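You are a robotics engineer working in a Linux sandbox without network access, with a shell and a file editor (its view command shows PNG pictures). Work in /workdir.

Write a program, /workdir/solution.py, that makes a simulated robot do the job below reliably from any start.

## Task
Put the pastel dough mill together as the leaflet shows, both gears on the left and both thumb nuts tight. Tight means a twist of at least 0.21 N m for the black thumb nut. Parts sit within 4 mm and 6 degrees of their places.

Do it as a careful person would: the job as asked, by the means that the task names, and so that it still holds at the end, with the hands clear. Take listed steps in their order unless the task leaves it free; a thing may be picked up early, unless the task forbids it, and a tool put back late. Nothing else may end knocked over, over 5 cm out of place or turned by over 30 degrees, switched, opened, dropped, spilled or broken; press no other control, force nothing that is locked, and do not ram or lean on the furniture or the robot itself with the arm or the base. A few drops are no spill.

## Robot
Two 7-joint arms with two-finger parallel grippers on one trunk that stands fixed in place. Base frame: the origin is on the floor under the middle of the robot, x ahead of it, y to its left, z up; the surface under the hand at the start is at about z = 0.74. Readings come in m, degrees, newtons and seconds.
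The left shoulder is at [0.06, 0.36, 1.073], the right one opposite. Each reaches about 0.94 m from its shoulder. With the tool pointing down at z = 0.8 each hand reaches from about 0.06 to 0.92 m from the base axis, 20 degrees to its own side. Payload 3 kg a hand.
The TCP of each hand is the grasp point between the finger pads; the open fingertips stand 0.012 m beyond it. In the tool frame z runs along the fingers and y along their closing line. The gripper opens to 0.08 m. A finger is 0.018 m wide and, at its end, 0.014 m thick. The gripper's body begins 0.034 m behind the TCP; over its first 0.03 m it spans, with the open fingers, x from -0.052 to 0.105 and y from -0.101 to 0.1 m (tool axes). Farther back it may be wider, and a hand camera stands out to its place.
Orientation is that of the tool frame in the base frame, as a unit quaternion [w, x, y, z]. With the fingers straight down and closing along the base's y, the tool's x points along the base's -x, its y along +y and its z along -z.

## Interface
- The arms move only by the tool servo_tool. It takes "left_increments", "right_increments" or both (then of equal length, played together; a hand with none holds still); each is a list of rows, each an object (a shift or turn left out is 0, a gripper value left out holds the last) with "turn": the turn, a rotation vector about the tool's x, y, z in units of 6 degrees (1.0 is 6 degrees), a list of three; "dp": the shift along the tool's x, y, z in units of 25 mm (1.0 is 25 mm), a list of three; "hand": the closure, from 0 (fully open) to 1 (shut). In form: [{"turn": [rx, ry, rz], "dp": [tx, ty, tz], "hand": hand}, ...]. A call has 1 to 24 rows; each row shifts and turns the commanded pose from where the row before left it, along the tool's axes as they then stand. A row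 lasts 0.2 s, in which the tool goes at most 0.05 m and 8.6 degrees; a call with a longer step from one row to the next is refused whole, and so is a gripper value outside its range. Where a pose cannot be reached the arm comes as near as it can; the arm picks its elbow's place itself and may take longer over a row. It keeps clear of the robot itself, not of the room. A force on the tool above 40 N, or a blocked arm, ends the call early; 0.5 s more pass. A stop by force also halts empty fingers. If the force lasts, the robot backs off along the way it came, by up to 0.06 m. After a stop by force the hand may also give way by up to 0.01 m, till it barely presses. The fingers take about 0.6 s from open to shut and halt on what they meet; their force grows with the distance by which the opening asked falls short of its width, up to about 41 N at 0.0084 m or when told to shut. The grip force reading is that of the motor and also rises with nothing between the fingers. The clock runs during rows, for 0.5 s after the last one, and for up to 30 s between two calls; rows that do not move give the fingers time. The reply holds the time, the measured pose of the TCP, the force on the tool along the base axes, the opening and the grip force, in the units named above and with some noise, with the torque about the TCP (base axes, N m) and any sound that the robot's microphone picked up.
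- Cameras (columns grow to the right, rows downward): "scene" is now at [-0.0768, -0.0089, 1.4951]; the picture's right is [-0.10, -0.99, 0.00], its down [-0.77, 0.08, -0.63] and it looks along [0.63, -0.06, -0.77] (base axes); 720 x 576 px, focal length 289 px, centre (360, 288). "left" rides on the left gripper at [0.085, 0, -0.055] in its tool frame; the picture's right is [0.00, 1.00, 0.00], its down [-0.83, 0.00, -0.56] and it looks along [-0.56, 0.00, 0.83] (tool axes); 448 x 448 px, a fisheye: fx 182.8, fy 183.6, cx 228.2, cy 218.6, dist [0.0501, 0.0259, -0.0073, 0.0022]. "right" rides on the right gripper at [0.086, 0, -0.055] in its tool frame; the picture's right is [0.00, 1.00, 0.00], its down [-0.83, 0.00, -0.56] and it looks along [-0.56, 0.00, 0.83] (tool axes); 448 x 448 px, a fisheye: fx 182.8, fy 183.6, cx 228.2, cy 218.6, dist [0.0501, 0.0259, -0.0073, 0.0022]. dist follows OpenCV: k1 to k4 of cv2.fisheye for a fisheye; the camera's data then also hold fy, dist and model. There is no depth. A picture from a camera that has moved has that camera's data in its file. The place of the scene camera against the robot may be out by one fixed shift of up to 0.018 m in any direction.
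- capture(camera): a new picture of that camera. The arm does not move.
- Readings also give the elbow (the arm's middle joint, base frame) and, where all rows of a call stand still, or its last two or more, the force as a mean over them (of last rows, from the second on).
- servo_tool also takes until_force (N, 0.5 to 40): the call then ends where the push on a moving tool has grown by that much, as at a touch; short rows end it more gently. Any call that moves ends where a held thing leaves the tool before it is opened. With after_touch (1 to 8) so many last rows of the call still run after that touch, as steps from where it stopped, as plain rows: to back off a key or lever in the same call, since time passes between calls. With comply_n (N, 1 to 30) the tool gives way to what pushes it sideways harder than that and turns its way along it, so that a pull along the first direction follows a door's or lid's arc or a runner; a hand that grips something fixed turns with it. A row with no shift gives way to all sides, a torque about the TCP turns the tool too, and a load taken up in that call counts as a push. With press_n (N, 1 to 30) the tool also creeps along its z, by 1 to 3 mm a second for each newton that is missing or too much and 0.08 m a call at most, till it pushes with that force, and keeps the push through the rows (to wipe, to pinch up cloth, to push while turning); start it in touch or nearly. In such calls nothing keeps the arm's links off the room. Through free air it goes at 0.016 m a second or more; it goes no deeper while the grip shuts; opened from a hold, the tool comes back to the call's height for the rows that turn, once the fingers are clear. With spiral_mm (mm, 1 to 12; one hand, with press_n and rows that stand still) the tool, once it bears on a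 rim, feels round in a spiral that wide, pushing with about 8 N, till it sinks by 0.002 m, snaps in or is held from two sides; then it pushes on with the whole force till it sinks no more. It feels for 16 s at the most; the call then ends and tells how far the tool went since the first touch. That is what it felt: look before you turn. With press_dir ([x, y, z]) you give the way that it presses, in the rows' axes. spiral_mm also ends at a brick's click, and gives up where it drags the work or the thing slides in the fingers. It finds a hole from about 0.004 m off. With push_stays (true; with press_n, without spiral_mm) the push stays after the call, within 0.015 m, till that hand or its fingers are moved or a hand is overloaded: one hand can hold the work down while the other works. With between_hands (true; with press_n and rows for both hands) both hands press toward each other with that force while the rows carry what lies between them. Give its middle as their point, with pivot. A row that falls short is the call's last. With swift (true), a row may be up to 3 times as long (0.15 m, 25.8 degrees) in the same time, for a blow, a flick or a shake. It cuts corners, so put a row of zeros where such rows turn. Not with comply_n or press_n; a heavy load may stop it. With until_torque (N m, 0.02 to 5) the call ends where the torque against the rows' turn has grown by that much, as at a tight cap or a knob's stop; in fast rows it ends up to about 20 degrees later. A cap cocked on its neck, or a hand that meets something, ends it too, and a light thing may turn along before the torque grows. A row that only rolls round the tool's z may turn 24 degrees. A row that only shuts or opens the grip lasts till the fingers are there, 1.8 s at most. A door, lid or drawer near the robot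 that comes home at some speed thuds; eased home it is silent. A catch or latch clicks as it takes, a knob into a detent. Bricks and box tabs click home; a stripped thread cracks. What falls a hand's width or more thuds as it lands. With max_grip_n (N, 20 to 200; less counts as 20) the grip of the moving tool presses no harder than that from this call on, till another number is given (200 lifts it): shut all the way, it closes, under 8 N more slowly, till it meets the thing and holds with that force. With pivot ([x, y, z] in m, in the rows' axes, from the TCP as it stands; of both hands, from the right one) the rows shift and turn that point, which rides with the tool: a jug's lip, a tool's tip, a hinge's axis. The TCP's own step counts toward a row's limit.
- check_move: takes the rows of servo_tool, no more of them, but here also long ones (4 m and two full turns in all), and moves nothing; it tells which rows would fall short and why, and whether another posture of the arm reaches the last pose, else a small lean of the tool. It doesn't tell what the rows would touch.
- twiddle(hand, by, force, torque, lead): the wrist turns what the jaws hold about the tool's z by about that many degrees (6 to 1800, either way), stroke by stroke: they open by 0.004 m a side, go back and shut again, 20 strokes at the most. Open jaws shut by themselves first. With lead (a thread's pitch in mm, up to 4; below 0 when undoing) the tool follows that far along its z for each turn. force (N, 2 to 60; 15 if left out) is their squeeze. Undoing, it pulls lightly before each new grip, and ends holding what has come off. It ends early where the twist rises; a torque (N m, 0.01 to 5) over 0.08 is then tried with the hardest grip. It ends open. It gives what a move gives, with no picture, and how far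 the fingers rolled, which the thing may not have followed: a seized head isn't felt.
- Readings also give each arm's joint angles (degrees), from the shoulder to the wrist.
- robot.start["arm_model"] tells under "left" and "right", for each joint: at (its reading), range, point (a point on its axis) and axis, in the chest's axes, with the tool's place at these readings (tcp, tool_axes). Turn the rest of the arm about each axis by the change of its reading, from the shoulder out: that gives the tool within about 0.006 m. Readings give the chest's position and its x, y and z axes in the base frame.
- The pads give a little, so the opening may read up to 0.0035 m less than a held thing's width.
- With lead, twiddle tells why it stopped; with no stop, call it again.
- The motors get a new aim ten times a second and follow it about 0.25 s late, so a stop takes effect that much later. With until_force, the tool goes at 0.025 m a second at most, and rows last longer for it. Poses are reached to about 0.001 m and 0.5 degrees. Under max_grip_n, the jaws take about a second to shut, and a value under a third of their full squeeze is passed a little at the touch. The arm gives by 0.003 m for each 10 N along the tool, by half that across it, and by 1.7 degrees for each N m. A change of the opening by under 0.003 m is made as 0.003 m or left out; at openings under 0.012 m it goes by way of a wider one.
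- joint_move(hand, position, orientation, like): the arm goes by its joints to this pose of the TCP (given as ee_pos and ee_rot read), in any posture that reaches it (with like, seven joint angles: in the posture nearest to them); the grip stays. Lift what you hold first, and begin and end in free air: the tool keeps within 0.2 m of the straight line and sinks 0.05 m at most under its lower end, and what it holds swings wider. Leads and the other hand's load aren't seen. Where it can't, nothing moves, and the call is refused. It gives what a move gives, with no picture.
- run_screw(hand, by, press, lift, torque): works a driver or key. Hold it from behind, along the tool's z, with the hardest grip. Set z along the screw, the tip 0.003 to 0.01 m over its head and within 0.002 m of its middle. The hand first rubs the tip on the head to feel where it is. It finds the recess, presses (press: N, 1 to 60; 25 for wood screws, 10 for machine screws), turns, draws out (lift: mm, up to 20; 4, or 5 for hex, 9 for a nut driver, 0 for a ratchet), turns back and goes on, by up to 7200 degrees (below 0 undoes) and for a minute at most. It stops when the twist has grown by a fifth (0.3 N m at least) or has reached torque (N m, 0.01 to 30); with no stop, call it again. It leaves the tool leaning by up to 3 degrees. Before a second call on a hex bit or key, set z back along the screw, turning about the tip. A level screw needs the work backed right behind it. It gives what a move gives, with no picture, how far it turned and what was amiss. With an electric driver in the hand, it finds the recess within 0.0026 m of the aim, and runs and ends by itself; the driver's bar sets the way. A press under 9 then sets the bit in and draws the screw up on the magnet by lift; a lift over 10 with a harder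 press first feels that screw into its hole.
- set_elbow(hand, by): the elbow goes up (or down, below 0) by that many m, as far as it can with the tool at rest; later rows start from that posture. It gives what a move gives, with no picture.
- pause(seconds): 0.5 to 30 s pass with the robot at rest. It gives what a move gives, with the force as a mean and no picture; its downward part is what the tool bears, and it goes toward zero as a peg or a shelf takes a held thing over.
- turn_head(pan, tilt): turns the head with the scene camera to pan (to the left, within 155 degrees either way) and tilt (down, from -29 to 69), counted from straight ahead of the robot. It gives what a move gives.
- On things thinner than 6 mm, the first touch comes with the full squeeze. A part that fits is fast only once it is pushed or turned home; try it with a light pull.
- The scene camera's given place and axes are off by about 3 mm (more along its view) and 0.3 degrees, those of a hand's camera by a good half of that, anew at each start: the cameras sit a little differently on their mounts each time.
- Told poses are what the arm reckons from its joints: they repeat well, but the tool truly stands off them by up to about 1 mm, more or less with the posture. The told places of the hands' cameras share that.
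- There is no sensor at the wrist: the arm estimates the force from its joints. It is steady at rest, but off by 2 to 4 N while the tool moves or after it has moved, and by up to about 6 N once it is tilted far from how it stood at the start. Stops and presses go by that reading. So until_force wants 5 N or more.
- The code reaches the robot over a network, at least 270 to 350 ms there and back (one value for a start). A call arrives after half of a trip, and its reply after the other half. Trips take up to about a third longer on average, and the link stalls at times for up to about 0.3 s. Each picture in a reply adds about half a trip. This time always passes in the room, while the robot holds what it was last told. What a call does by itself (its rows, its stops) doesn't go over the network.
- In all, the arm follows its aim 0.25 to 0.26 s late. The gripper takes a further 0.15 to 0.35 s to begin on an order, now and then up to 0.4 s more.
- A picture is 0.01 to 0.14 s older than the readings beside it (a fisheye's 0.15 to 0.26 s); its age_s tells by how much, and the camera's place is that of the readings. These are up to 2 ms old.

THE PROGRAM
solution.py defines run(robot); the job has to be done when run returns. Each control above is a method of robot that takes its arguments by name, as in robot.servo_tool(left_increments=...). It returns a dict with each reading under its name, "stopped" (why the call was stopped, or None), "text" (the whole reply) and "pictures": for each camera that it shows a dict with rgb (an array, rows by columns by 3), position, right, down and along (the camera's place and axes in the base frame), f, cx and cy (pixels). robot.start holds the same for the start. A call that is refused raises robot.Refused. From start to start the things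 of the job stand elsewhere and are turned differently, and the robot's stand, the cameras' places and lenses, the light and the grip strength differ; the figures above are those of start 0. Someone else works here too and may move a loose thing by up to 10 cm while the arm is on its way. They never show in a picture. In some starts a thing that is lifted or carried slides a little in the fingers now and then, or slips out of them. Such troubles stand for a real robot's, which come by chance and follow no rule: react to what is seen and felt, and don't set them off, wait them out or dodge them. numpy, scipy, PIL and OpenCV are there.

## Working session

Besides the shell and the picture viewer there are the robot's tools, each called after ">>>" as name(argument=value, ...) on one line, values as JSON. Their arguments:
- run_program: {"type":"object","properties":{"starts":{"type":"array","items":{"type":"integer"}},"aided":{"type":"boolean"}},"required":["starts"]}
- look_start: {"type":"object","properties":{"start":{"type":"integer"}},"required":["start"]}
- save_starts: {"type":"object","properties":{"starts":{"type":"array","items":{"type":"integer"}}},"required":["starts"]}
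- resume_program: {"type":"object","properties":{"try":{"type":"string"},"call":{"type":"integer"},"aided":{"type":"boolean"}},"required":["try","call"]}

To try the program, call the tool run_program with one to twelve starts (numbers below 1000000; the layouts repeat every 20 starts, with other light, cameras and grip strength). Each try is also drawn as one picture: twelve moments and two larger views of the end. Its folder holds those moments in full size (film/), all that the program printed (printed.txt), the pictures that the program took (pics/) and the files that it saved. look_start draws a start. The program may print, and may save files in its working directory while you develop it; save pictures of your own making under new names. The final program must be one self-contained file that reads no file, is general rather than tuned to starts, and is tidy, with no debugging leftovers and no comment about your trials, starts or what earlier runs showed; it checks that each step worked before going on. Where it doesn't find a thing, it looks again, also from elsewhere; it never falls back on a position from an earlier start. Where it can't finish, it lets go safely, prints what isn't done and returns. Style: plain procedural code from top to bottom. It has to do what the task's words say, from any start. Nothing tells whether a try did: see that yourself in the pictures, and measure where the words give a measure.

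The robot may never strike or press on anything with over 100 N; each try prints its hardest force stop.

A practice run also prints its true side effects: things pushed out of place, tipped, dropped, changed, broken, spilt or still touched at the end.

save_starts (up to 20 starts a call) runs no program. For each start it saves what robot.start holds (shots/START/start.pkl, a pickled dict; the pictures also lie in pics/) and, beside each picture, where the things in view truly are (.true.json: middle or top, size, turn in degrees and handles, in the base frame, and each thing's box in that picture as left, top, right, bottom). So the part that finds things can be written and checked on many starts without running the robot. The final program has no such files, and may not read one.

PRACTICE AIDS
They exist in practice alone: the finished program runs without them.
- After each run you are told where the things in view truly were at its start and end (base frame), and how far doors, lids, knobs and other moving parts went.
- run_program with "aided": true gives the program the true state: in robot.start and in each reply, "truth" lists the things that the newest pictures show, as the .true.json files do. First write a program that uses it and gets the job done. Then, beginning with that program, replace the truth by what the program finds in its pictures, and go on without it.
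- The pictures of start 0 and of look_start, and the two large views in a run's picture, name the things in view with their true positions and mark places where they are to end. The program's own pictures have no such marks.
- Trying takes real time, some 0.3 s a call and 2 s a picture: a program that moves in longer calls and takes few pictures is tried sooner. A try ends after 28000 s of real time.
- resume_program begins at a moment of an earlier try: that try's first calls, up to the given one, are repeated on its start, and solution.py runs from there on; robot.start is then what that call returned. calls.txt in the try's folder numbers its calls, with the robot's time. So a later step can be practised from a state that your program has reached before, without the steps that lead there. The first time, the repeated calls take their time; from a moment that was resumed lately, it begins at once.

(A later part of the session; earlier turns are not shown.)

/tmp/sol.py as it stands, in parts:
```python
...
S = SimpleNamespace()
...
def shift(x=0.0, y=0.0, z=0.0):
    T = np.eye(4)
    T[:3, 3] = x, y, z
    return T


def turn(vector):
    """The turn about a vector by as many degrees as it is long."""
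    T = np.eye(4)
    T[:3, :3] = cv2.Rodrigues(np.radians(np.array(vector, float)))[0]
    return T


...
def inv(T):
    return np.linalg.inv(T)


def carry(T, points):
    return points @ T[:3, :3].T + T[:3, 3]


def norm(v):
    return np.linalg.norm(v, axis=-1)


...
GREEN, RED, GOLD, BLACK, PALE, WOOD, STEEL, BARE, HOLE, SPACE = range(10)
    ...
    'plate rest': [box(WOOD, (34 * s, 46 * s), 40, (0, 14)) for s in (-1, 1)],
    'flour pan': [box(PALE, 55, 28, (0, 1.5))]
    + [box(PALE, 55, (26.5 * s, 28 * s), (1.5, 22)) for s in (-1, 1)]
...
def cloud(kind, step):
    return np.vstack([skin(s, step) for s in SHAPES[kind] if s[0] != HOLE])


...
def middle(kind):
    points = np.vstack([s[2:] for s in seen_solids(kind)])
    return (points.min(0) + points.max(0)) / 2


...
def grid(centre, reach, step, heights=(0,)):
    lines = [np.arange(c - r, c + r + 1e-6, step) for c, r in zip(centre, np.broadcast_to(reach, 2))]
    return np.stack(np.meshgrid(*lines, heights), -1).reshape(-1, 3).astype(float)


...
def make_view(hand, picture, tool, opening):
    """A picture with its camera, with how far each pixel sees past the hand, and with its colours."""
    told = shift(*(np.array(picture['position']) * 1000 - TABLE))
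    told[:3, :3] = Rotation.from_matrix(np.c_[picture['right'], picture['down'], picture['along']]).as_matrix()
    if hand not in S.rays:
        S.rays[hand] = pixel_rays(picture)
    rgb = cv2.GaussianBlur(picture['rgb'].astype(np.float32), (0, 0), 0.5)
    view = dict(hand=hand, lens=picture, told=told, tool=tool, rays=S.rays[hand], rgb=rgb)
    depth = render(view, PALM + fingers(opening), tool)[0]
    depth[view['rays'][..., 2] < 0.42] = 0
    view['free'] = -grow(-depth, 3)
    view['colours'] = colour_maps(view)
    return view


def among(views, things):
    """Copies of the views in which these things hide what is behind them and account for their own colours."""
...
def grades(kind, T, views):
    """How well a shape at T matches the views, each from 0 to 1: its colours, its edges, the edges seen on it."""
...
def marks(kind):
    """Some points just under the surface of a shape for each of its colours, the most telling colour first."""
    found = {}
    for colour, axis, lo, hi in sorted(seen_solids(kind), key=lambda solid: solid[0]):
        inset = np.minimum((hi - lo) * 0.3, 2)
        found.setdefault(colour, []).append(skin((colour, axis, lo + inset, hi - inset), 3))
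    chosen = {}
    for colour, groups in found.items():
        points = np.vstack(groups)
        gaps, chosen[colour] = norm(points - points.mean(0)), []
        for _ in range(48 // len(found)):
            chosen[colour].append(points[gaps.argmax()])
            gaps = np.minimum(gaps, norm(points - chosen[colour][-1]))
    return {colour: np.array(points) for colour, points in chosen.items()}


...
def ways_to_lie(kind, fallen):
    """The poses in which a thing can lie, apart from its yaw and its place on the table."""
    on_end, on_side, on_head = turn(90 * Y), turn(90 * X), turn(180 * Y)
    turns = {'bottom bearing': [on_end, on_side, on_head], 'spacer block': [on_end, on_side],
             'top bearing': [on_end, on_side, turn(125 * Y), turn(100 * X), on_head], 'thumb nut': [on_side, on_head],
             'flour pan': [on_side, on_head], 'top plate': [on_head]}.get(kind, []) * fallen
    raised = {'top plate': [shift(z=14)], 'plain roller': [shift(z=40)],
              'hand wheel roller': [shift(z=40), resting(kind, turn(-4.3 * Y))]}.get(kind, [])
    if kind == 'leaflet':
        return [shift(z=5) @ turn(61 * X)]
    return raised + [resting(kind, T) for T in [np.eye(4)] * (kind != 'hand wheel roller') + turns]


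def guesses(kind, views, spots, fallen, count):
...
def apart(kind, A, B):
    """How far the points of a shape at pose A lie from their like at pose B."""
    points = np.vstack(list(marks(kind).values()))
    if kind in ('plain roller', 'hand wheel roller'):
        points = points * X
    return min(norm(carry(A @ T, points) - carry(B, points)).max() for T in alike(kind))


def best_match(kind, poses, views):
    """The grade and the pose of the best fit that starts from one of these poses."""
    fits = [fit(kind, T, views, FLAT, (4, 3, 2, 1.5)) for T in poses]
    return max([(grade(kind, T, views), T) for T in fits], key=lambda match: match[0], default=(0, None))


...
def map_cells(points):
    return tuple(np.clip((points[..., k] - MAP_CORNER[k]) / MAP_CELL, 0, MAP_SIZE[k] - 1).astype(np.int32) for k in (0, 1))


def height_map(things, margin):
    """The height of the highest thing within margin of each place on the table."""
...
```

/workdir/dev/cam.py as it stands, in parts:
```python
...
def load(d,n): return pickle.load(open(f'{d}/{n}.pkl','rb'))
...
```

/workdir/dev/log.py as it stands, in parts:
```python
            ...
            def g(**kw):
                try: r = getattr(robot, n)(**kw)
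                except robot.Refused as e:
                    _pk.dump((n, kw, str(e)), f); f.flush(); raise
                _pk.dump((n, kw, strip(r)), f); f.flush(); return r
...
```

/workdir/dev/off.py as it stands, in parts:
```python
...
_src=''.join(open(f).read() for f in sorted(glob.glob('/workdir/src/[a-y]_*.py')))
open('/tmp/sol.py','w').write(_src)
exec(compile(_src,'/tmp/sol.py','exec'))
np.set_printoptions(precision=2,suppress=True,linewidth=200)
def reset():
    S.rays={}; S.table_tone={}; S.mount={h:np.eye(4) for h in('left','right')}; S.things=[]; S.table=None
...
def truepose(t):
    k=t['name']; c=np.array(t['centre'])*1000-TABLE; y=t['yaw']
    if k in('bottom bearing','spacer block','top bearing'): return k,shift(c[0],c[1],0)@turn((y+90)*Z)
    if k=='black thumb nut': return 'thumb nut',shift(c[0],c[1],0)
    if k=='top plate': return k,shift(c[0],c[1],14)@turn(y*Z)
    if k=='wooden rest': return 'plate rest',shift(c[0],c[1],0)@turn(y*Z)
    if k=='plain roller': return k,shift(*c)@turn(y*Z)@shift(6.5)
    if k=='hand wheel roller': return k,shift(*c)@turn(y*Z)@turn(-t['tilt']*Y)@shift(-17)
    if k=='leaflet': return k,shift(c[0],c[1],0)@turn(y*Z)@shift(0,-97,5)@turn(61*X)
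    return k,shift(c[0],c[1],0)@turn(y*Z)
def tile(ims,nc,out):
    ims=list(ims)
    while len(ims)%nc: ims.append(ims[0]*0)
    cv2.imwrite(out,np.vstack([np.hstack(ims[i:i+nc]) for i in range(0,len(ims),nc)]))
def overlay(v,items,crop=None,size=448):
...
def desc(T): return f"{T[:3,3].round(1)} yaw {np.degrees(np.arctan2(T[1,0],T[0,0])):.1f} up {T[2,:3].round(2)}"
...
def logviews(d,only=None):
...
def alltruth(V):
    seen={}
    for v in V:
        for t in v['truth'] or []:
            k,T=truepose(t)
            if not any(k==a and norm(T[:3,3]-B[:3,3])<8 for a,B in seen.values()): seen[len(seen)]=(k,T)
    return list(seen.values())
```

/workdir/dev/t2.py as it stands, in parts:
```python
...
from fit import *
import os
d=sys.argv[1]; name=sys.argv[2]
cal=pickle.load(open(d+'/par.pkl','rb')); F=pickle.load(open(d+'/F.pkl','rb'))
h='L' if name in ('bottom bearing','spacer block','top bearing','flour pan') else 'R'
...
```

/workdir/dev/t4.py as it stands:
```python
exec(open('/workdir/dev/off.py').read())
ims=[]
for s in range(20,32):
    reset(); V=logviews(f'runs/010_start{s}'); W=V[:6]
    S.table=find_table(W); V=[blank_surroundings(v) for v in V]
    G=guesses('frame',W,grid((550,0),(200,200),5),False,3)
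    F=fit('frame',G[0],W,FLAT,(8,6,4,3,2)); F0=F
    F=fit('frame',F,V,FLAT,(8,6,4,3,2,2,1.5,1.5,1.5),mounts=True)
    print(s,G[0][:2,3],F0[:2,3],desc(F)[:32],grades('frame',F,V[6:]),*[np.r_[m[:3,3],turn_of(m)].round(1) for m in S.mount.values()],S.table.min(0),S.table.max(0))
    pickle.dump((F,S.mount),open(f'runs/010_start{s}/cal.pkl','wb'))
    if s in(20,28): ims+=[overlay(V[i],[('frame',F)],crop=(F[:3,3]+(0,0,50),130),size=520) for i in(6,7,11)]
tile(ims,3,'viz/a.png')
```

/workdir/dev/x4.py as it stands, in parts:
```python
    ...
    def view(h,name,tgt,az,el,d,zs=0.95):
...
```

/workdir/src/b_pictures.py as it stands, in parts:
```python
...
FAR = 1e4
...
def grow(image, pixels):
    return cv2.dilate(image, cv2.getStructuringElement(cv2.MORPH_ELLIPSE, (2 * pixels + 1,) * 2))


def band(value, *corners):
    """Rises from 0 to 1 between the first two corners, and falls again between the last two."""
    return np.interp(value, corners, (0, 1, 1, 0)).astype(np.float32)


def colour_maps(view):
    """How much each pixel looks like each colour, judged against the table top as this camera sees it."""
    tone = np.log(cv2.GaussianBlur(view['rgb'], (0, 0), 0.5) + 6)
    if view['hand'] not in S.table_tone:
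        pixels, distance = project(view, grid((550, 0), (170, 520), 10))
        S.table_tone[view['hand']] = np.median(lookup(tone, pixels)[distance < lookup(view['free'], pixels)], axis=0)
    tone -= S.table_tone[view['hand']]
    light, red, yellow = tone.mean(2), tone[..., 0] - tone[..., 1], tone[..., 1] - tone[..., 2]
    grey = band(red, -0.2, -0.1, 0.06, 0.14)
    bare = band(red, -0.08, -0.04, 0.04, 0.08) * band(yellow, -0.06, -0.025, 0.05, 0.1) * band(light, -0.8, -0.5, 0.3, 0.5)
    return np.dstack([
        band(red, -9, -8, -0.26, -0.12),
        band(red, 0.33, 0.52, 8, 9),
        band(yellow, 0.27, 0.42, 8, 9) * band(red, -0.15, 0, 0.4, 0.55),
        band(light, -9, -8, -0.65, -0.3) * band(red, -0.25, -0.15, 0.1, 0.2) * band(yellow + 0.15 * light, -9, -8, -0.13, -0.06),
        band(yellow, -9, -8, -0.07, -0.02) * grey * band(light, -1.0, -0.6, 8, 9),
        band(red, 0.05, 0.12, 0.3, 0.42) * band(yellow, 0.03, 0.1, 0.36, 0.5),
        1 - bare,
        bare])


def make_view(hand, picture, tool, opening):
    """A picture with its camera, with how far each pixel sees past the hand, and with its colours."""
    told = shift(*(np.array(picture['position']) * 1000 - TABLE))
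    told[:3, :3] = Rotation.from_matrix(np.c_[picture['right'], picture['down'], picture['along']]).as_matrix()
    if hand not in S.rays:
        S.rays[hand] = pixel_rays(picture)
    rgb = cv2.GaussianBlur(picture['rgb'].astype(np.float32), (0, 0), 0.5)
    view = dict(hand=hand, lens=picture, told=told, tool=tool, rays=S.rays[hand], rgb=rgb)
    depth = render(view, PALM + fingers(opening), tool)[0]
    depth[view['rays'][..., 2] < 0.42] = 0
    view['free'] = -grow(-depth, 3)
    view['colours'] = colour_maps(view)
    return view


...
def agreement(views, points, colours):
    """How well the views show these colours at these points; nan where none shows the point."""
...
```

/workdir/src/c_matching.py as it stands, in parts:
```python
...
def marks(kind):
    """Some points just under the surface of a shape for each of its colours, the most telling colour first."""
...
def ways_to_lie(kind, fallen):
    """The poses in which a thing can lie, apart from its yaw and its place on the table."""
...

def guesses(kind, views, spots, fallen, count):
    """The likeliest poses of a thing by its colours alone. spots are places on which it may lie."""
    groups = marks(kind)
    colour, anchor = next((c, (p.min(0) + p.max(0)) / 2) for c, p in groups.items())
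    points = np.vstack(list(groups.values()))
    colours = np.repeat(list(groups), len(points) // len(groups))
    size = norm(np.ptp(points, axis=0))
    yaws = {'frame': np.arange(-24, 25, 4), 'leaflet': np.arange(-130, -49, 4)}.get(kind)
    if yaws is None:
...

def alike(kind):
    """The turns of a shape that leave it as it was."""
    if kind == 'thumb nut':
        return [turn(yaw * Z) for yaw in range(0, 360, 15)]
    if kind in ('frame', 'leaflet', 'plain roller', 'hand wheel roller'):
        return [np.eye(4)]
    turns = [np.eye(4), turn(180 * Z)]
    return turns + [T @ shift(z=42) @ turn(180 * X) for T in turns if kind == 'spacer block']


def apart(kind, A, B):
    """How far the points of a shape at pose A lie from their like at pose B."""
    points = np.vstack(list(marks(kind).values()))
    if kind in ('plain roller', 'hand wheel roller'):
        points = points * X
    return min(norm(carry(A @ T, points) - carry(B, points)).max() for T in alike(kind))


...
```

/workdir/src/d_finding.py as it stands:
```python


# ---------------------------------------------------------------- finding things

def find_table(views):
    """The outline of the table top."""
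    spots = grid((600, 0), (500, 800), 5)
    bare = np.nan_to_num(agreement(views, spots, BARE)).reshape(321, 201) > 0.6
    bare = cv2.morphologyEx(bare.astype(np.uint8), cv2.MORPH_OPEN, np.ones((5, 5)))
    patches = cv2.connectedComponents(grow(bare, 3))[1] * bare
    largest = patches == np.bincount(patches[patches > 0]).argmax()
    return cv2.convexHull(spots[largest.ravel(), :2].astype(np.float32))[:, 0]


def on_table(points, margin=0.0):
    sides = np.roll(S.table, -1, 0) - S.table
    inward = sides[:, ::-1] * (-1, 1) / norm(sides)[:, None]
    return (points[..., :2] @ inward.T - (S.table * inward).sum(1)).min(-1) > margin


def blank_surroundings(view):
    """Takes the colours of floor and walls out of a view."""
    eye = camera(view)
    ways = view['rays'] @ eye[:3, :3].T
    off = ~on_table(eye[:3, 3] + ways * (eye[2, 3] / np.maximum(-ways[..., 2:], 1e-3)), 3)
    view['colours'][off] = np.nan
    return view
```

View /workdir/viz/a.png

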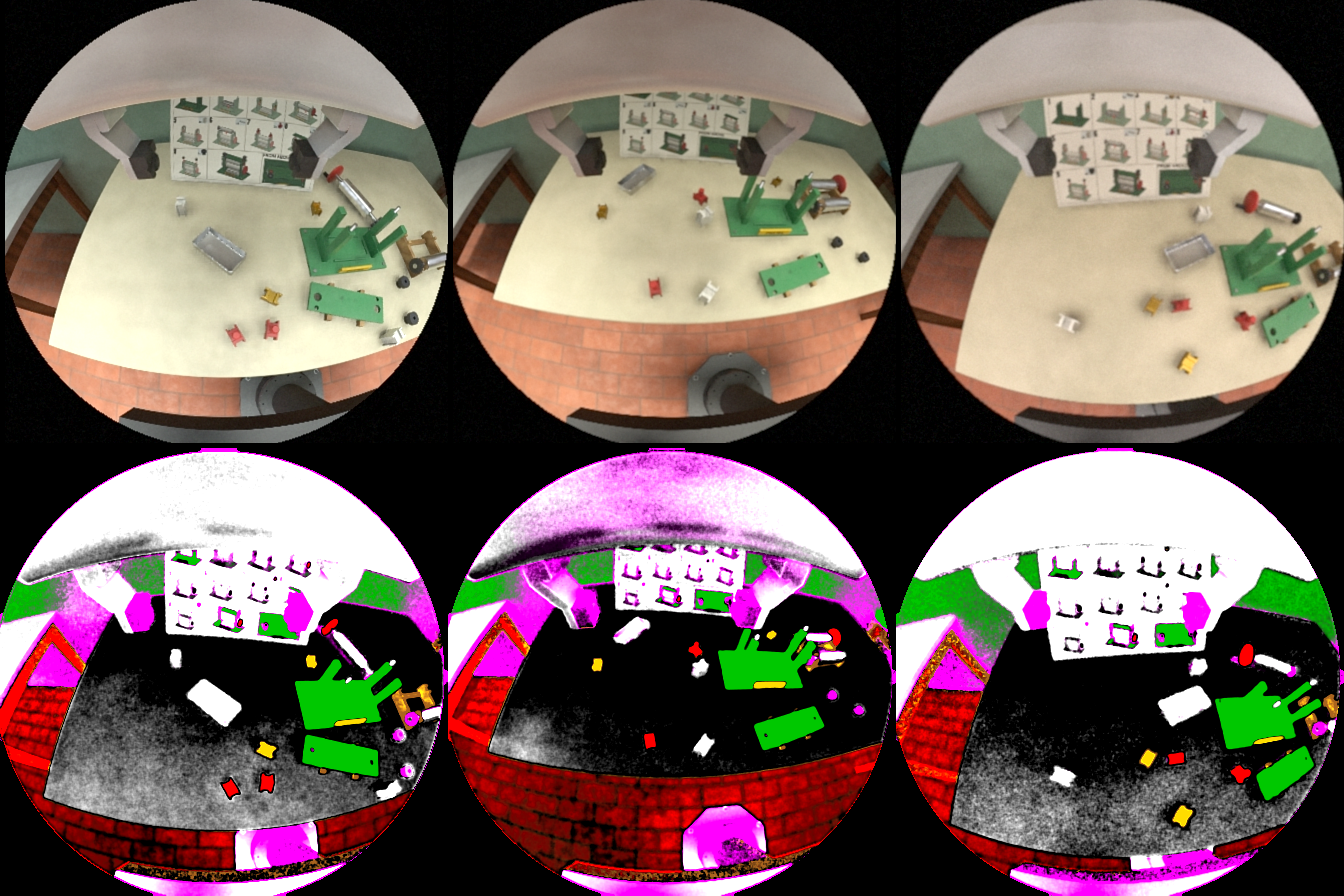

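```bash
cd /workdir && python3 - <<'E'
s=open('src/b_pictures.py').read()
a=s.index("    tone -= S.table_tone"); b=s.index("def make_view")
s=s[:a]+'''    tone -= S.table_tone[view['hand']]
    tone = np.dstack([tone.mean(2), tone[..., 0] - tone[..., 1], tone[..., 1] - tone[..., 2]])
    near_table = (tone[..., 0] > -0.6) & (np.abs(tone[..., 1]) < 0.06) & (np.abs(tone[..., 2]) < 0.065)
    sums = np.dstack([tone, np.ones_like(tone[..., 0])]) * (near_table & (view['free'] == FAR))[..., None]
    sums = cv2.resize(cv2.GaussianBlur(sums[::4, ::4], (0, 0), 6), tone.shape[1::-1])
    light, red, yellow = np.moveaxis(tone - sums[..., :3] / (sums[..., 3:] + 0.03), -1, 0)
    grey = band(red, -0.22, -0.12, 0.08, 0.18)
    bare = band(red, -0.08, -0.04, 0.04, 0.08) * band(yellow, -0.06, -0.03, 0.05, 0.1) * band(light, -0.7, -0.4, 0.2, 0.4)
    return np.dstack([
        band(red, -9, -8, -0.26, -0.12),
        band(red, 0.3, 0.48, 8, 9),
        band(yellow, 0.25, 0.4, 8, 9) * band(red, -0.15, 0, 0.4, 0.55),
        band(light, -9, -8, -0.6, -0.3) * grey * band(yellow + 0.15 * light, -9, -8, -0.13, -0.07),
        band(yellow, -9, -8, -0.06, -0.02) * grey * band(light, -1.0, -0.6, 8, 9),
        band(red, 0.05, 0.12, 0.3, 0.42) * band(yellow, 0.03, 0.1, 0.36, 0.5),
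        1 - bare,
        bare])


'''+s[b:]
open('src/b_pictures.py','w').write(s)

s=open('src/d_finding.py').read()
s=s.replace('''    patches = cv2.connectedComponents(grow(bare, 3))[1] * bare
    largest = patches == np.bincount(patches[patches > 0]).argmax()
    return cv2.convexHull(spots[largest.ravel(), :2].astype(np.float32))[:, 0]''','''    _, patches, sizes, _ = cv2.connectedComponentsWithStats(bare)
    large = (patches > 0) & (sizes[patches, cv2.CC_STAT_AREA] > 1500)
    return cv2.approxPolyDP(cv2.convexHull(spots[large.ravel(), :2].astype(np.float32)), 4, True)[:, 0]''')
open('src/d_finding.py','w').write(s)

s=open('src/c_matching.py').read()
a=s.index("def guesses"); b=s.index("def alike")
s=s[:a]+'''def colour_merit(kind, views, poses):
    """For an array of poses, how well the colours in the views agree with a shape there."""
    groups = marks(kind)
    points = np.vstack(list(groups.values()))
    placed = points @ np.swapaxes(poses[..., :3, :3], -1, -2) + poses[..., None, :3, 3]
    seen = np.nan_to_num(agreement(views, placed, np.repeat(list(groups), len(points) // len(groups))), nan=0.4)
    return seen.reshape(seen.shape[:-1] + (len(groups), -1)).mean(-1).prod(-1)


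def climb(kind, views, T, size):
    """Slides and turns a shape to where its colours agree best."""
    for step in (6, 4, 4, 3, 2, 1):
        centre = shift(*carry(T, middle(kind)))
        poses = np.array([shift(x * step, y * step) @ centre @ turn(yaw * step * 120 / size * Z) @ inv(centre) @ T
                          for x, y, yaw in product((0, -1, 1), repeat=3)])
        T = poses[colour_merit(kind, views, poses).argmax()]
    return T


def guesses(kind, views, spots, fallen, count):
    """The likeliest poses of a thing by its colours alone. spots are places on which it may lie."""
    colour, anchor = next((c, (p.min(0) + p.max(0)) / 2) for c, p in marks(kind).items())
    size = norm(np.ptp(cloud(kind, 4.0), axis=0))
    yaws = {'frame': np.arange(-24, 25, 4), 'leaflet': np.arange(-130, -49, 5), 'thumb nut': np.arange(0, 180, 20)}
    yaws = yaws.get(kind, np.arange(0, 360, 6 if size > 100 else 20))
    found = []
    for lying in ways_to_lie(kind, fallen):
        lying = shift(*-carry(lying, anchor)[:2]) @ lying
        likely = np.nan_to_num(agreement(views, spots + carry(lying, anchor), colour))
        places = spots[likely > max(0.2, 0.4 * likely.max())]
        if not len(places):
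            continue
        places = places[np.random.default_rng(0).permutation(len(places))[:250]]
        poses = np.array([shift(*place) for place in places])[:, None] @ [turn(yaw * Z) @ lying for yaw in yaws]
        poses, kept = poses.reshape(-1, 4, 4), []
        for T in poses[np.argsort(-colour_merit(kind, views, poses))[:200]]:
            if len(kept) < count and all(apart(kind, T, other) > 0.15 * size for other in kept):
                kept.append(T)
        found += [climb(kind, views, T, size) for T in kept]
    merits = [colour_merit(kind, views, T) for T in found]
    return [T for T, merit in zip(found, merits) if merit > 0.7 * max(merits)]


'''+s[b:]
open('src/c_matching.py','w').write(s)
E
python3 dev/t4.py | cut -c1-210; cat > dev/t3.py <<'E'
exec(open('/workdir/dev/off.py').read())
ims=[]
for s in (27,):
    reset(); V=logviews(f'runs/010_start{s}'); F,S.mount=pickle.load(open(f'runs/010_start{s}/cal.pkl','rb'))
    items=dict(alltruth(V))
    ims+=[overlay(V[i],[('leaflet',items['leaflet'])],size=520) for i in(1,2,10)]
reset(); s=21;V=logviews(f'runs/010_start{s}'); F,S.mount=pickle.load(open(f'runs/010_start{s}/cal.pkl','rb')); items=dict(alltruth(V))
ims+=[overlay(V[i],[(k,items[k]) for k in('roller rest',)],crop=(items['roller rest'][:3,3],110),size=520) for i in(3,4)]
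ims+=[overlay(V[i],[(k,items[k]) for k in('plate rest',)],crop=(items['plate rest'][:3,3],110),size=520) for i in(6,)]
tile(ims,3,'viz/a.png')
E
python3 dev/t3.py
```

```text
20 [556. -49.] [555.95 -49.57] [557.7 -49.    0. ] yaw -0.0 up  [0.96 0.69 0.71] [-0.2  1.8 -1.6 -0.3  0.3 -0.2] [-0.8 -0.4  0.2 -0.2  0.2 -0.3] [ 310. -745.] [1020.  645.]
21 [609. -52.] [608.34 -53.07] [607.9 -50.9  -0.1] yaw -0.0 up  [0.96 0.67 0.66] [ 1.4  1.  -2.5 -0.   0.1 -0.1] [-0.5 -1.3 -0.2 -0.2  0.4  0.1] [ 365. -750.] [1070.  640.]
22 [509.   2.] [508.9  -0.5] [508.6   0.8  -0.1] yaw -0.0 up  [0.95 0.68 0.62] [ 1.6 -0.2 -3.1 -0.3  0.1  0.3] [ 0.2  1.5 -2.5  0.  -0.1 -0. ] [ 265. -690.] [975. 690.]
23 [510.   0.] [510.22   0.57] [509.   -0.1  -0.1] yaw 0.0 up [ [0.97 0.65 0.7 ] [-0.6  0.5 -1.2  0.3 -0.1 -0. ] [-0.4  0.7 -1.7 -0.2  0.1  0. ] [ 265. -695.] [975. 695.]
24 [505.  -2.] [505.19  -1.16] [507.2   0.3  -0.1] yaw -0.0 up  [0.96 0.69 0.68] [ 0.   2.5 -1.2 -0.1  0.1  0.2] [ 0.8  0.   1.6 -0.4  0.2 -0. ] [ 260. -700.] [970. 695.]
25 [508.  49.] [508.27  50.79] [508.6  50.7  -0.2] yaw -0.1 up  [0.95 0.69 0.65] [-2.5  1.  -3.5 -0.2  0.3  0.1] [ 2.4  2.  -3.5 -0.1 -0.1  0. ] [ 265. -645.] [970. 740.]
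26 [658.  48.] [658.78  48.96] [657.   49.9  -0.1] yaw -0.1 up  [0.96 0.66 0.65] [ 2.  -0.2 -4.1 -0.  -0.1  0.2] [-0.6  2.2 -0.7 -0.2  0.3  0.1] [ 410. -645.] [1100.  740.]
27 [557.  48.] [556.74  48.63] [558.1  49.7  -0. ] yaw -0.1 up  [0.95 0.7  0.66] [ 0.5  2.3  0.4  0.  -0.   0.1] [ 1.1 -0.4  1.4 -0.1  0.1 -0.1] [ 310. -650.] [1025.  745.]
28 [606.  47.] [605.88  49.07] [607.9  49.5   0. ] yaw -0.1 up  [0.95 0.58 0.68] [-1.  -0.  -0.2 -0.4  0.2  0. ] [ 1.1  0.6  0.6 -0.1 -0.1 -0. ] [ 360. -650.] [1075.  745.]
29 [559.  -1.] [558.76  -1.63] [557.9  -1.2  -0.2] yaw 0.0 up [ [0.97 0.7  0.67] [ 0.8  1.7 -3.   0.2 -0.   0. ] [-0.1  2.1  1.1 -0.1  0.2  0.1] [ 310. -695.] [1020.  690.]
30 [455. -49.] [455.13 -50.56] [456.9 -49.6  -0.1] yaw -0.0 up  [0.96 0.58 0.68] [ 0.6  1.7 -0.9  0.   0.2 -0.2] [ 0.8 -0.4 -1.4 -0.4  0.   0.2] [ 210. -745.] [920. 645.]
31 [610.  -3.] [608.83  -3.88] [608.5  -0.8   0. ] yaw -0.1 up  [0.96 0.66 0.7 ] [ 0.4 -0.6  2.3  0.   0.1  0.1] [ 2.3  0.  -0.3  0.1  0.1 -0.1] [ 365. -700.] [1080.  700.]
```

View /workdir/viz/a.png

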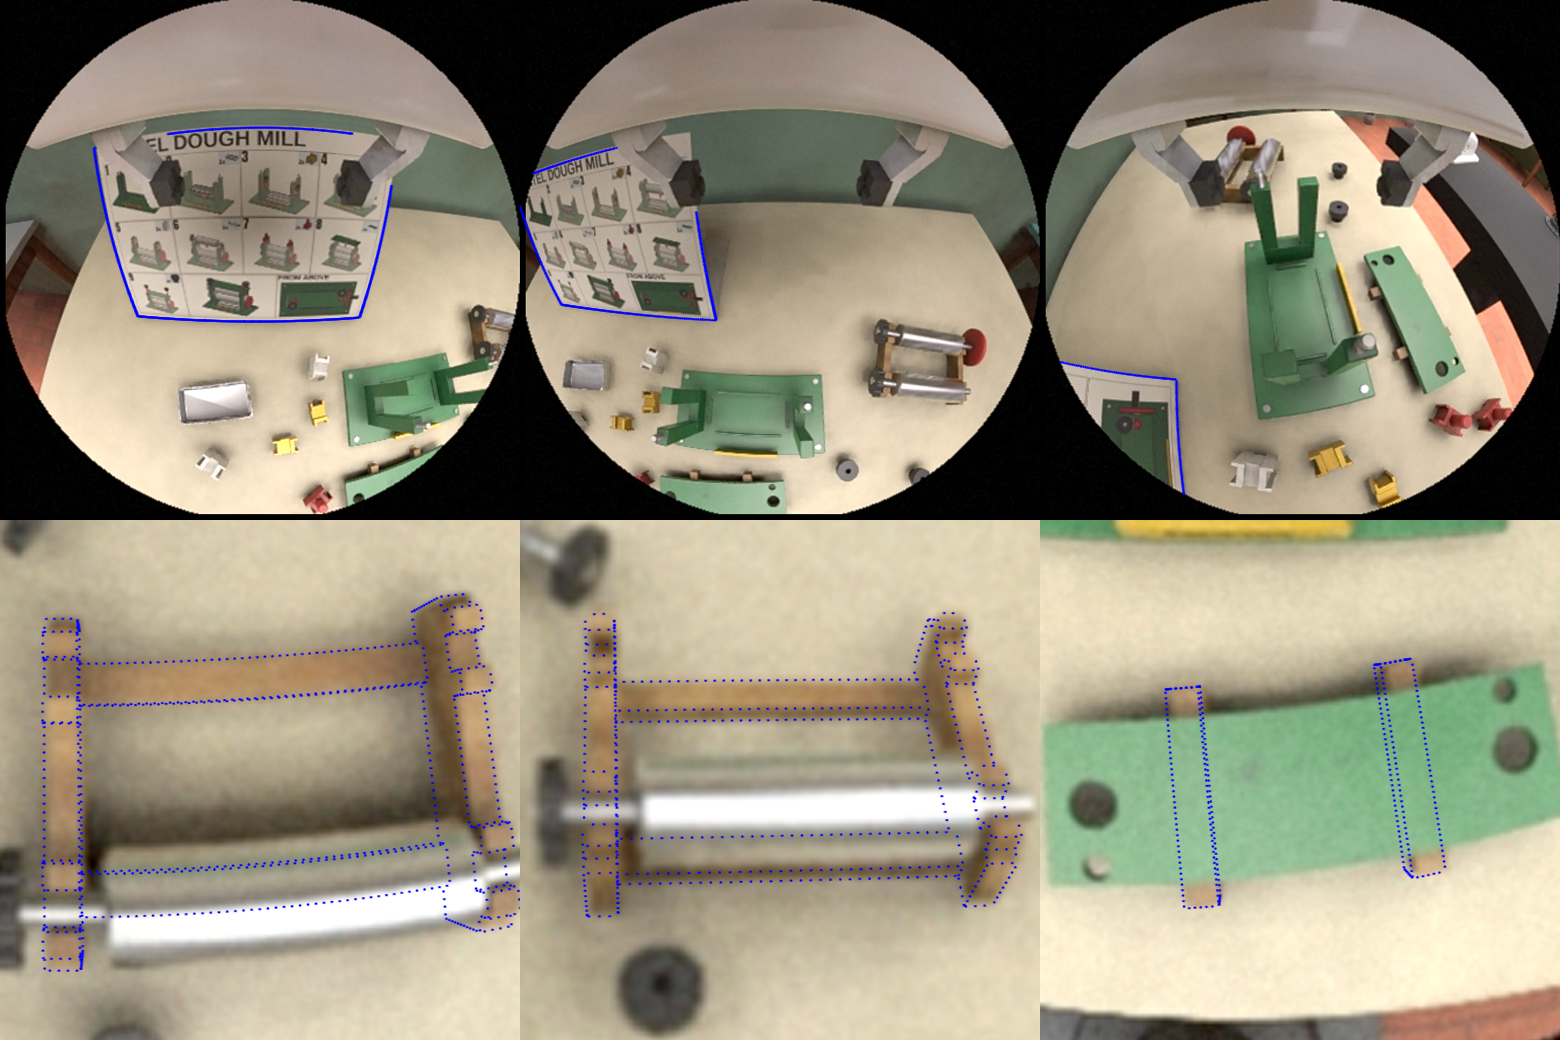

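```bash
cd /workdir && python3 - <<'E'
s=open('src/d_finding.py').read()
s=s.replace('''    view['colours'][off] = np.nan
    return view''','''    return dict(view, colours=np.where(off[..., None], np.nan, view['colours']))''')
open('src/d_finding.py','w').write(s)
E
cat > dev/t5.py <<'E'
exec(open('/workdir/dev/off.py').read())
for s in map(int,sys.argv[1:]):
    t0=time.time()
    reset(); V=logviews(f'runs/010_start{s}'); F,S.mount=pickle.load(open(f'runs/010_start{s}/cal.pkl','rb'))
    truth=alltruth(V); S.table=find_table(V[:6]); g=grid((600,0),(500,800),4); g=g[on_table(g,10)]
    out=[]
    def rep(k,sc,T,W):
        if T is None: out.append(f'{k[:8]}:none'); return
        e=min([apart(k,T,B) for a,B in truth if a==k],default=-1)
        gr=grades(k,T,W)
        out.append(f'{k[:8]}:{sc:.2f}({gr[0]:.1f},{gr[1]:.1f})'+(f' E{e:.0f}' if e>3.5 or e<0 else ''))
    W=among(V,[SimpleNamespace(kind='frame',pose=F)])
    sc,T=best_match('leaflet',guesses('leaflet',W,g[(g[:,0]>F[0,3]+100)][::3],False,2),W); rep('leaflet',sc,T,W)
    L=SimpleNamespace(kind='leaflet',pose=T)
    W=among([blank_surroundings(v) for v in W],[L]); g=g[height_map([L],8)[map_cells(g)]==0]
    for k,n in [('top plate',1),('hand wheel roller',1),('plain roller',1),('roller rest',1),('flour pan',1),('thumb nut',2),('top bearing',2),('bottom bearing',2),('spacer block',2)]:
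        for i in range(n+(n>1)):
            sc,T=best_match(k,guesses(k,W,g,False,2),W); rep(k,sc,T,W)
            if i<n and T is not None:
                W=among(W,[SimpleNamespace(kind=k,pose=T)])
                if k=='top plate': W=among(W,[SimpleNamespace(kind='plate rest',pose=shift(z=-14)@T)])
            elif i>=n: out[-1]='['+out[-1][9:]+']'
    print(s,' '.join(out),'%.0fs'%(time.time()-t0),flush=True)
E
export OMP_NUM_THREADS=1 OPENBLAS_NUM_THREADS=1; (python3 dev/t5.py 20 21 22 23 24 25 > /tmp/o1 2>&1 & sleep 1; python3 dev/t5.py 26 27 28 29 30 31 > /tmp/o2 2>&1; wait); cat /tmp/o1 /tmp/o2
```

```text
20 leaflet:0.43(0.7,0.3) E117 top plat:0.85(0.9,0.8) hand whe:0.65(0.8,0.6) plain ro:0.25(0.0,0.3) E538 roller r:0.47(0.5,0.3) E23 flour pa:0.53(0.6,0.3) E427 thumb nu:0.80(0.8,0.7) thumb nu:0.27(0.0,0.2) E571 [0.30(0.0,0.3) E562] top bear:0.74(0.8,0.6) top bear:0.73(0.7,0.6) [0.24(0.0,0.1) E468] bottom b:0.77(0.8,0.7) bottom b:0.74(0.8,0.6) [0.35(0.2,0.2) E556] spacer b:0.53(0.6,0.3) E211 spacer b:0.55(0.6,0.3) E245 [0.55(0.6,0.3) E327] 11s
21 leaflet:0.42(0.7,0.3) E264 top plat:0.85(1.0,0.7) hand whe:0.64(0.7,0.6) plain ro:0.21(0.0,0.2) E480 roller r:0.50(0.5,0.4) E13 flour pa:0.51(0.6,0.3) E368 thumb nu:0.80(0.9,0.7) thumb nu:0.28(0.0,0.3) E444 [0.29(0.0,0.3) E432] top bear:0.73(0.7,0.6) top bear:0.78(0.8,0.7) [0.32(0.1,0.3) E439] bottom b:0.79(0.8,0.7) bottom b:0.76(0.8,0.6) [0.43(0.3,0.3) E583] spacer b:0.51(0.6,0.3) E290 spacer b:0.56(0.7,0.3) E246 [0.58(0.6,0.3) E354] 10s
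22 leaflet:0.43(0.6,0.3) E274 top plat:0.83(0.9,0.7) hand whe:0.60(0.7,0.5) E9 plain ro:0.20(0.0,0.3) E1203 roller r:0.61(0.6,0.6) flour pa:0.53(0.6,0.4) E342 thumb nu:0.77(0.8,0.7) thumb nu:0.77(0.7,0.8) [0.27(0.0,0.2) E636] top bear:0.76(0.8,0.6) top bear:0.78(0.8,0.7) [0.36(0.1,0.4) E280] bottom b:0.78(0.8,0.7) bottom b:0.68(0.6,0.7) [0.38(0.2,0.4) E455] spacer b:0.50(0.5,0.3) E294 spacer b:0.50(0.5,0.3) E297 [0.59(0.7,0.4) E184] 10s
23 leaflet:0.42(0.7,0.3) E208 top plat:0.87(1.0,0.8) hand whe:0.57(0.7,0.5) E5 plain ro:0.20(0.0,0.1) E634 roller r:0.47(0.5,0.3) E20 flour pa:0.55(0.7,0.3) E340 thumb nu:0.82(0.9,0.7) thumb nu:0.27(0.0,0.2) E595 [0.29(0.0,0.3) E589] top bear:0.77(0.8,0.6) top bear:0.72(0.8,0.5) [0.32(0.0,0.3) E330] bottom b:0.78(0.8,0.7) bottom b:0.74(0.8,0.6) [0.38(0.3,0.2) E266] spacer b:0.49(0.5,0.2) E256 spacer b:0.51(0.6,0.2) E313 [0.55(0.6,0.3) E420] 9s
24 leaflet:0.45(0.7,0.3) E269 top plat:0.85(0.9,0.8) hand whe:0.67(0.8,0.6) plain ro:0.22(0.0,0.3) E1236 roller r:0.53(0.6,0.4) E10 flour pa:0.53(0.6,0.4) E372 thumb nu:0.82(0.8,0.8) thumb nu:0.82(0.8,0.7) [0.24(0.0,0.2) E836] top bear:0.80(0.8,0.7) top bear:0.62(0.7,0.4) E27 [0.30(0.1,0.3) E452] bottom b:0.78(0.8,0.7) bottom b:0.77(0.8,0.7) [0.00(0.0,0.0) E182] spacer b:0.53(0.5,0.3) E138 spacer b:0.52(0.6,0.3) E401 [0.48(0.4,0.3) E186] 10s
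25 leaflet:0.44(0.7,0.3) E167 top plat:0.85(0.9,0.8) hand whe:0.68(0.8,0.7) plain ro:0.21(0.0,0.3) E1261 roller r:0.50(0.6,0.3) E18 flour pa:0.56(0.6,0.4) E485 thumb nu:0.83(0.8,0.8) thumb nu:0.83(0.8,0.8) [0.27(0.0,0.2) E821] top bear:0.80(0.8,0.7) top bear:0.75(0.8,0.6) [0.30(0.0,0.3) E513] bottom b:0.79(0.8,0.7) bottom b:0.77(0.8,0.6) [0.27(0.1,0.2) E286] spacer b:0.52(0.7,0.3) E173 spacer b:0.52(0.5,0.3) E445 [0.52(0.7,0.3) E143] 10s
26 leaflet:0.43(0.7,0.3) E319 top plat:0.87(0.9,0.8) hand whe:0.64(0.7,0.6) plain ro:0.59(0.7,0.5) E6 roller r:0.72(0.8,0.6) flour pa:0.53(0.6,0.4) E426 thumb nu:0.83(0.8,0.8) thumb nu:0.31(0.0,0.3) E1028 [0.34(0.0,0.4) E1019] top bear:0.75(0.8,0.6) top bear:0.75(0.8,0.6) [0.32(0.0,0.3) E415] bottom b:0.77(0.8,0.7) bottom b:0.79(0.8,0.7) [0.34(0.2,0.3) E424] spacer b:0.59(0.7,0.3) E305 spacer b:0.55(0.6,0.3) E251 [0.50(0.5,0.3) E380] 11s
27 leaflet:0.28(0.4,0.2) E176 top plat:0.85(0.9,0.8) hand whe:0.60(0.7,0.5) E4 plain ro:0.42(0.4,0.4) E227 roller r:0.41(0.4,0.3) E26 flour pa:0.50(0.6,0.3) E336 thumb nu:0.80(0.8,0.7) thumb nu:0.79(0.8,0.7) [0.53(0.6,0.4) E156] top bear:0.76(0.8,0.7) top bear:0.78(0.8,0.7) [0.32(0.0,0.3) E568] bottom b:0.79(0.8,0.7) bottom b:0.78(0.8,0.7) [0.41(0.1,0.5) E550] spacer b:0.51(0.5,0.3) E205 spacer b:0.56(0.5,0.4) E311 [0.57(0.7,0.3) E137] 10s
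28 leaflet:0.39(0.6,0.3) E166 top plat:0.82(0.9,0.7) hand whe:0.61(0.8,0.5) plain ro:0.44(0.6,0.2) E557 roller r:0.42(0.4,0.3) E20 flour pa:0.52(0.7,0.3) E382 thumb nu:0.75(0.8,0.6) thumb nu:0.75(0.8,0.6) [0.25(0.0,0.2) E593] top bear:0.73(0.8,0.6) top bear:0.73(0.8,0.6) [0.30(0.1,0.2) E258] bottom b:0.71(0.7,0.6) bottom b:0.73(0.7,0.7) [0.33(0.1,0.4) E225] spacer b:0.52(0.6,0.2) E335 spacer b:0.56(0.7,0.3) E302 [0.53(0.6,0.3) E234] 10s
29 leaflet:0.45(0.7,0.3) E272 top plat:0.87(0.9,0.8) hand whe:0.68(0.7,0.7) plain ro:0.22(0.0,0.2) E593 roller r:0.64(0.6,0.6) flour pa:0.53(0.6,0.3) E504 thumb nu:0.84(0.8,0.8) thumb nu:0.82(0.8,0.8) [0.29(0.0,0.2) E658] top bear:0.82(0.8,0.8) top bear:0.81(0.8,0.7) [0.36(0.1,0.4) E320] bottom b:0.82(0.8,0.8) bottom b:0.81(0.8,0.7) [0.46(0.4,0.3) E659] spacer b:0.49(0.5,0.2) E283 spacer b:0.58(0.7,0.3) E197 [0.57(0.6,0.4) E355] 10s
30 leaflet:0.42(0.7,0.2) E297 top plat:0.85(1.0,0.8) hand whe:0.63(0.8,0.6) plain ro:0.19(0.0,0.1) E694 roller r:0.45(0.5,0.3) E14 flour pa:0.52(0.7,0.3) E363 thumb nu:0.71(0.7,0.6) thumb nu:0.27(0.0,0.2) E554 [0.28(0.0,0.2) E555] top bear:0.73(0.8,0.6) top bear:0.69(0.8,0.5) [0.28(0.0,0.3) E509] bottom b:0.72(0.8,0.6) bottom b:0.68(0.7,0.5) [0.27(0.1,0.2) E482] spacer b:0.51(0.6,0.3) E115 spacer b:0.54(0.7,0.3) E137 [0.49(0.5,0.2) E225] 9s
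31 leaflet:0.47(0.8,0.3) E241 top plat:0.85(1.0,0.7) hand whe:0.69(0.8,0.6) plain ro:0.14(0.0,0.1) E479 roller r:0.18(0.0,0.1) E445 flour pa:0.54(0.6,0.3) E311 thumb nu:0.21(0.0,0.2) E325 thumb nu:0.17(0.0,0.1) E330 [0.01(0.0,0.0) E335] top bear:0.75(0.8,0.6) top bear:0.73(0.8,0.6) [0.28(0.0,0.3) E339] bottom b:0.78(0.8,0.7) bottom b:0.77(0.8,0.7) [0.00(0.0,0.0) E776] spacer b:0.53(0.5,0.3) E223 spacer b:0.47(0.6,0.2) E244 [0.56(0.7,0.3) E172] 9s
```

```bash
cd /workdir && cat > dev/t3.py <<'E'
exec(open('/workdir/dev/off.py').read())
ims=[]
for s in (20,31):
    reset(); V=logviews(f'runs/010_start{s}'); F,S.mount=pickle.load(open(f'runs/010_start{s}/cal.pkl','rb'))
    S.table=find_table(V[:6]); W=[blank_surroundings(v) for v in V]
    g=grid((650,0),(450,800),3,(20,)); 
    for WW,c in ((W,BLACK),(V,PALE)):
        a=agreement(WW,g,c).reshape(-1,301).T[::-1,::-1]
        im=np.repeat((np.nan_to_num(a)*255).astype(np.uint8)[...,None],3,2); im[np.isnan(a)]=(80,0,0); ims.append(im)
    T=dict(alltruth(V))['leaflet']; print(desc(T),colour_merit('leaflet',V,T),grades('leaflet',T,V))
    gg=grid((600,0),(500,800),4); gg=gg[on_table(gg,10)&(gg[:,0]>F[0,3]+100)]
    for G in guesses('leaflet',V,gg,False,2): print('  ',desc(G),colour_merit('leaflet',V,G))
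tile(ims,2,'viz/a.png')
E
python3 dev/t3.py
```

```text
[700.2 292.8   5. ] yaw -94.0 up [0.   0.87 0.48] 0.74158 [0.74 0.57 0.12]
   [769.3 417.1   5. ] yaw -117.1 up [0.   0.87 0.48] 0.78574896
   [816.8 400.2   5. ] yaw -125.5 up [0.   0.87 0.48] 0.826005
[809.2 292.2   5. ] yaw -99.0 up [0.   0.87 0.48] 0.74417084 [0.77 0.48 0.11]
   [942.  418.3   5. ] yaw -129.5 up [0.   0.87 0.48] 0.8953545
   [967.5 350.2   5. ] yaw -123.6 up [0.   0.87 0.48] 0.8669799
```

View /workdir/viz/a.png

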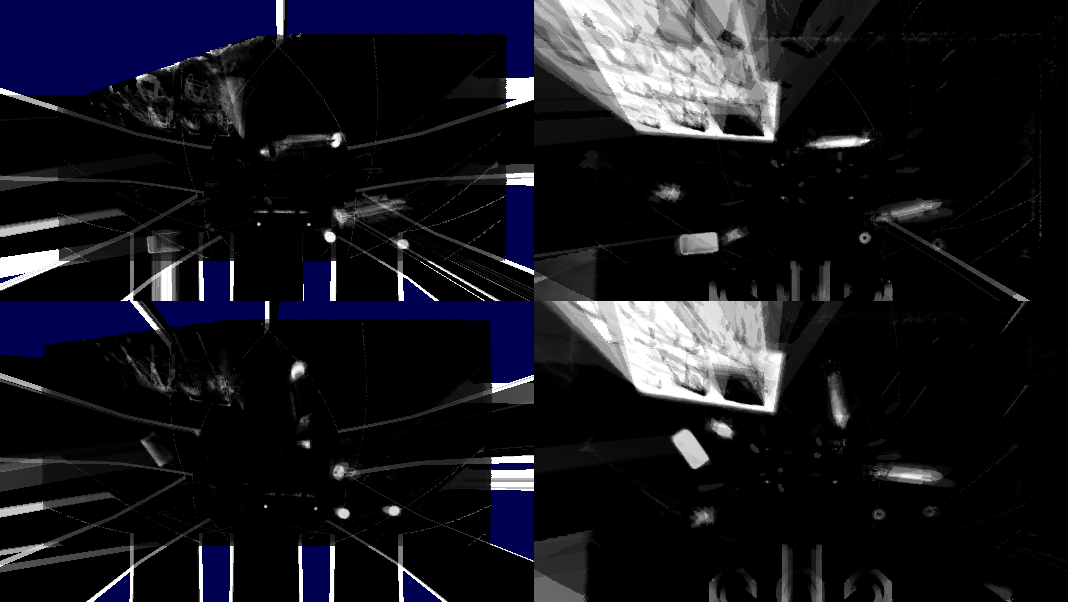

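```bash
cd /workdir && python3 - <<'E'
s=open('src/b_pictures.py').read()
s=s.replace('''    depth[view['rays'][..., 2] < 0.42] = 0
''','''    depth[view['rays'][..., 2] < 0.43] = depth[[0, -1]] = depth[:, [0, -1]] = 0
''')
open('src/b_pictures.py','w').write(s)
s=open('src/c_matching.py').read()
s=s.replace('''    found = {}
    for colour, axis''','''    if kind == 'leaflet':
        foot = np.r_[np.linspace(-204, 204, 16), [-204, 204] * 4][:, None] * X
        return {PALE: foot + 5 * Y, BARE: np.r_[foot[:16] + (0, -10, 8), foot[16:] * 1.09]}
    found = {}
    for colour, axis''')
s=s.replace('''    points = np.vstack(list(marks(kind).values()))
    if kind in''','''    points = np.vstack(list(marks(kind).values()))
    if kind in''')
s=s.replace('''        places = spots[likely > max(0.2, 0.4 * likely.max())]
''','''        if kind == 'leaflet':
            likely *= np.nan_to_num(agreement(views, spots - 20 * X, BARE))
        places = spots[likely > max(0.2, 0.4 * likely.max())]
''')
open('src/c_matching.py','w').write(s)
s=open('dev/off.py').read()
s=s.replace("open('/tmp/sol.py','w').write(_src)\nexec(compile(_src,'/tmp/sol.py','exec'))","_fn='/tmp/sol%d.py'%(len(_src)); open(_fn,'w').write(_src)\nexec(compile(_src,_fn,'exec'))")
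s="import os\nos.environ['OMP_NUM_THREADS']=os.environ['OPENBLAS_NUM_THREADS']='1'\n"+s
open('dev/off.py','w').write(s)
E
sed -i 's/g\[(g\[:,0\]>F\[0,3\]+100)\]\[::3\]/g[(g[:,0]>F[0,3])]/' dev/t5.py
(python3 dev/t5.py 20 21 22 23 24 25 > /tmp/o1 2>&1 & sleep 1; python3 dev/t5.py 26 27 28 29 30 31 > /tmp/o2 2>&1; wait); cat /tmp/o1 /tmp/o2 | sed 's/([0-9.,]*)//g'
```

```text
20 leaflet:0.62 top plat:0.86 hand whe:0.65 plain ro:0.56 E12 roller r:0.80 flour pa:0.66 E4 thumb nu:0.81 thumb nu:0.78 [0.45 E556] top bear:0.76 top bear:0.73 [0.28 E475] bottom b:0.77 bottom b:0.75 [0.45 E535] spacer b:0.46 E428 spacer b:0.51 E15 [0.59 E4] 9s
21 leaflet:0.66 top plat:0.85 hand whe:0.64 plain ro:0.56 E7 roller r:0.62 E13 flour pa:0.70 thumb nu:0.81 thumb nu:0.80 [0.51 E342] top bear:0.78 top bear:0.74 [none] bottom b:0.79 bottom b:0.76 [0.37 E582] spacer b:0.82 spacer b:0.50 E286 [0.65] 9s
22 leaflet:0.61 top plat:0.84 hand whe:0.60 E9 plain ro:0.54 E12 roller r:0.67 E6 flour pa:0.69 E4 thumb nu:0.43 E646 thumb nu:0.80 [0.77] top bear:0.80 top bear:0.78 [0.33 E566] bottom b:0.78 bottom b:0.70 [0.44 E471] spacer b:0.44 E303 spacer b:0.75 [0.62] 9s
23 leaflet:0.63 E5 top plat:0.88 hand whe:0.59 E5 plain ro:0.58 E8 roller r:0.55 E14 flour pa:0.71 thumb nu:0.82 thumb nu:0.81 E4 [0.54 E288] top bear:0.77 top bear:0.76 [0.35 E195] bottom b:0.78 bottom b:0.75 [0.38 E279] spacer b:0.76 spacer b:0.45 E385 [0.66] 9s
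24 leaflet:0.62 top plat:0.87 hand whe:0.67 plain ro:0.60 E6 roller r:0.84 flour pa:0.41 E413 thumb nu:0.83 thumb nu:0.82 [0.50 E380] top bear:0.80 top bear:0.81 [0.35 E329] bottom b:0.80 bottom b:0.77 [0.41 E434] spacer b:0.51 E156 spacer b:0.53 E191 [0.50 E125] 9s
25 leaflet:0.63 top plat:0.87 hand whe:0.68 plain ro:0.62 roller r:0.82 flour pa:0.69 thumb nu:0.83 thumb nu:0.83 [0.47 E609] top bear:0.80 top bear:0.77 [0.39 E133] bottom b:0.79 bottom b:0.78 [0.31 E678] spacer b:0.51 E467 spacer b:0.34 E523 [0.63] 9s
26 leaflet:0.62 top plat:0.87 hand whe:0.67 plain ro:0.65 roller r:0.76 flour pa:0.69 thumb nu:0.83 thumb nu:0.81 [0.40 E600] top bear:0.76 top bear:0.76 [none] bottom b:0.80 bottom b:0.77 [0.41 E420] spacer b:0.69 spacer b:0.47 E393 [0.61] 9s
27 leaflet:0.57 top plat:0.86 hand whe:0.60 E4 plain ro:0.56 E13 roller r:0.59 E16 flour pa:0.70 thumb nu:0.80 thumb nu:0.48 E465 [0.80] top bear:0.78 top bear:0.76 [0.38 E111] bottom b:0.79 bottom b:0.78 [0.36 E550] spacer b:0.75 spacer b:0.50 E239 [0.63] 9s
28 leaflet:0.58 E5 top plat:0.83 hand whe:0.62 plain ro:0.41 E471 roller r:0.48 E6 flour pa:0.57 E21 thumb nu:0.33 E551 thumb nu:0.75 [0.75] top bear:0.73 top bear:0.73 [0.33 E509] bottom b:0.72 bottom b:0.71 [0.28 E243] spacer b:0.52 E427 spacer b:0.49 E477 [0.50 E393] 9s
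29 leaflet:0.64 top plat:0.88 hand whe:0.68 plain ro:0.57 E15 roller r:0.81 flour pa:0.67 thumb nu:0.37 E567 thumb nu:0.84 [0.82] top bear:0.82 top bear:0.81 [none] bottom b:0.82 bottom b:0.82 [0.47 E659] spacer b:0.64 spacer b:0.43 E299 [0.48 E21] 9s
30 leaflet:0.61 top plat:0.71 E8 hand whe:0.63 plain ro:0.55 E10 roller r:0.53 E11 flour pa:0.66 thumb nu:0.77 thumb nu:0.71 [0.49 E429] top bear:0.73 top bear:0.71 [none] bottom b:0.72 bottom b:0.72 [0.37 E620] spacer b:0.74 spacer b:0.47 E235 [0.60] 9s
31 leaflet:0.67 top plat:0.85 hand whe:0.69 plain ro:0.54 E14 roller r:0.78 flour pa:0.70 thumb nu:0.79 thumb nu:0.77 [0.46 E239] top bear:0.75 top bear:0.73 [0.28 E339] bottom b:0.78 bottom b:0.77 [0.38 E511] spacer b:0.80 spacer b:0.52 E273 [0.62] 9s
```

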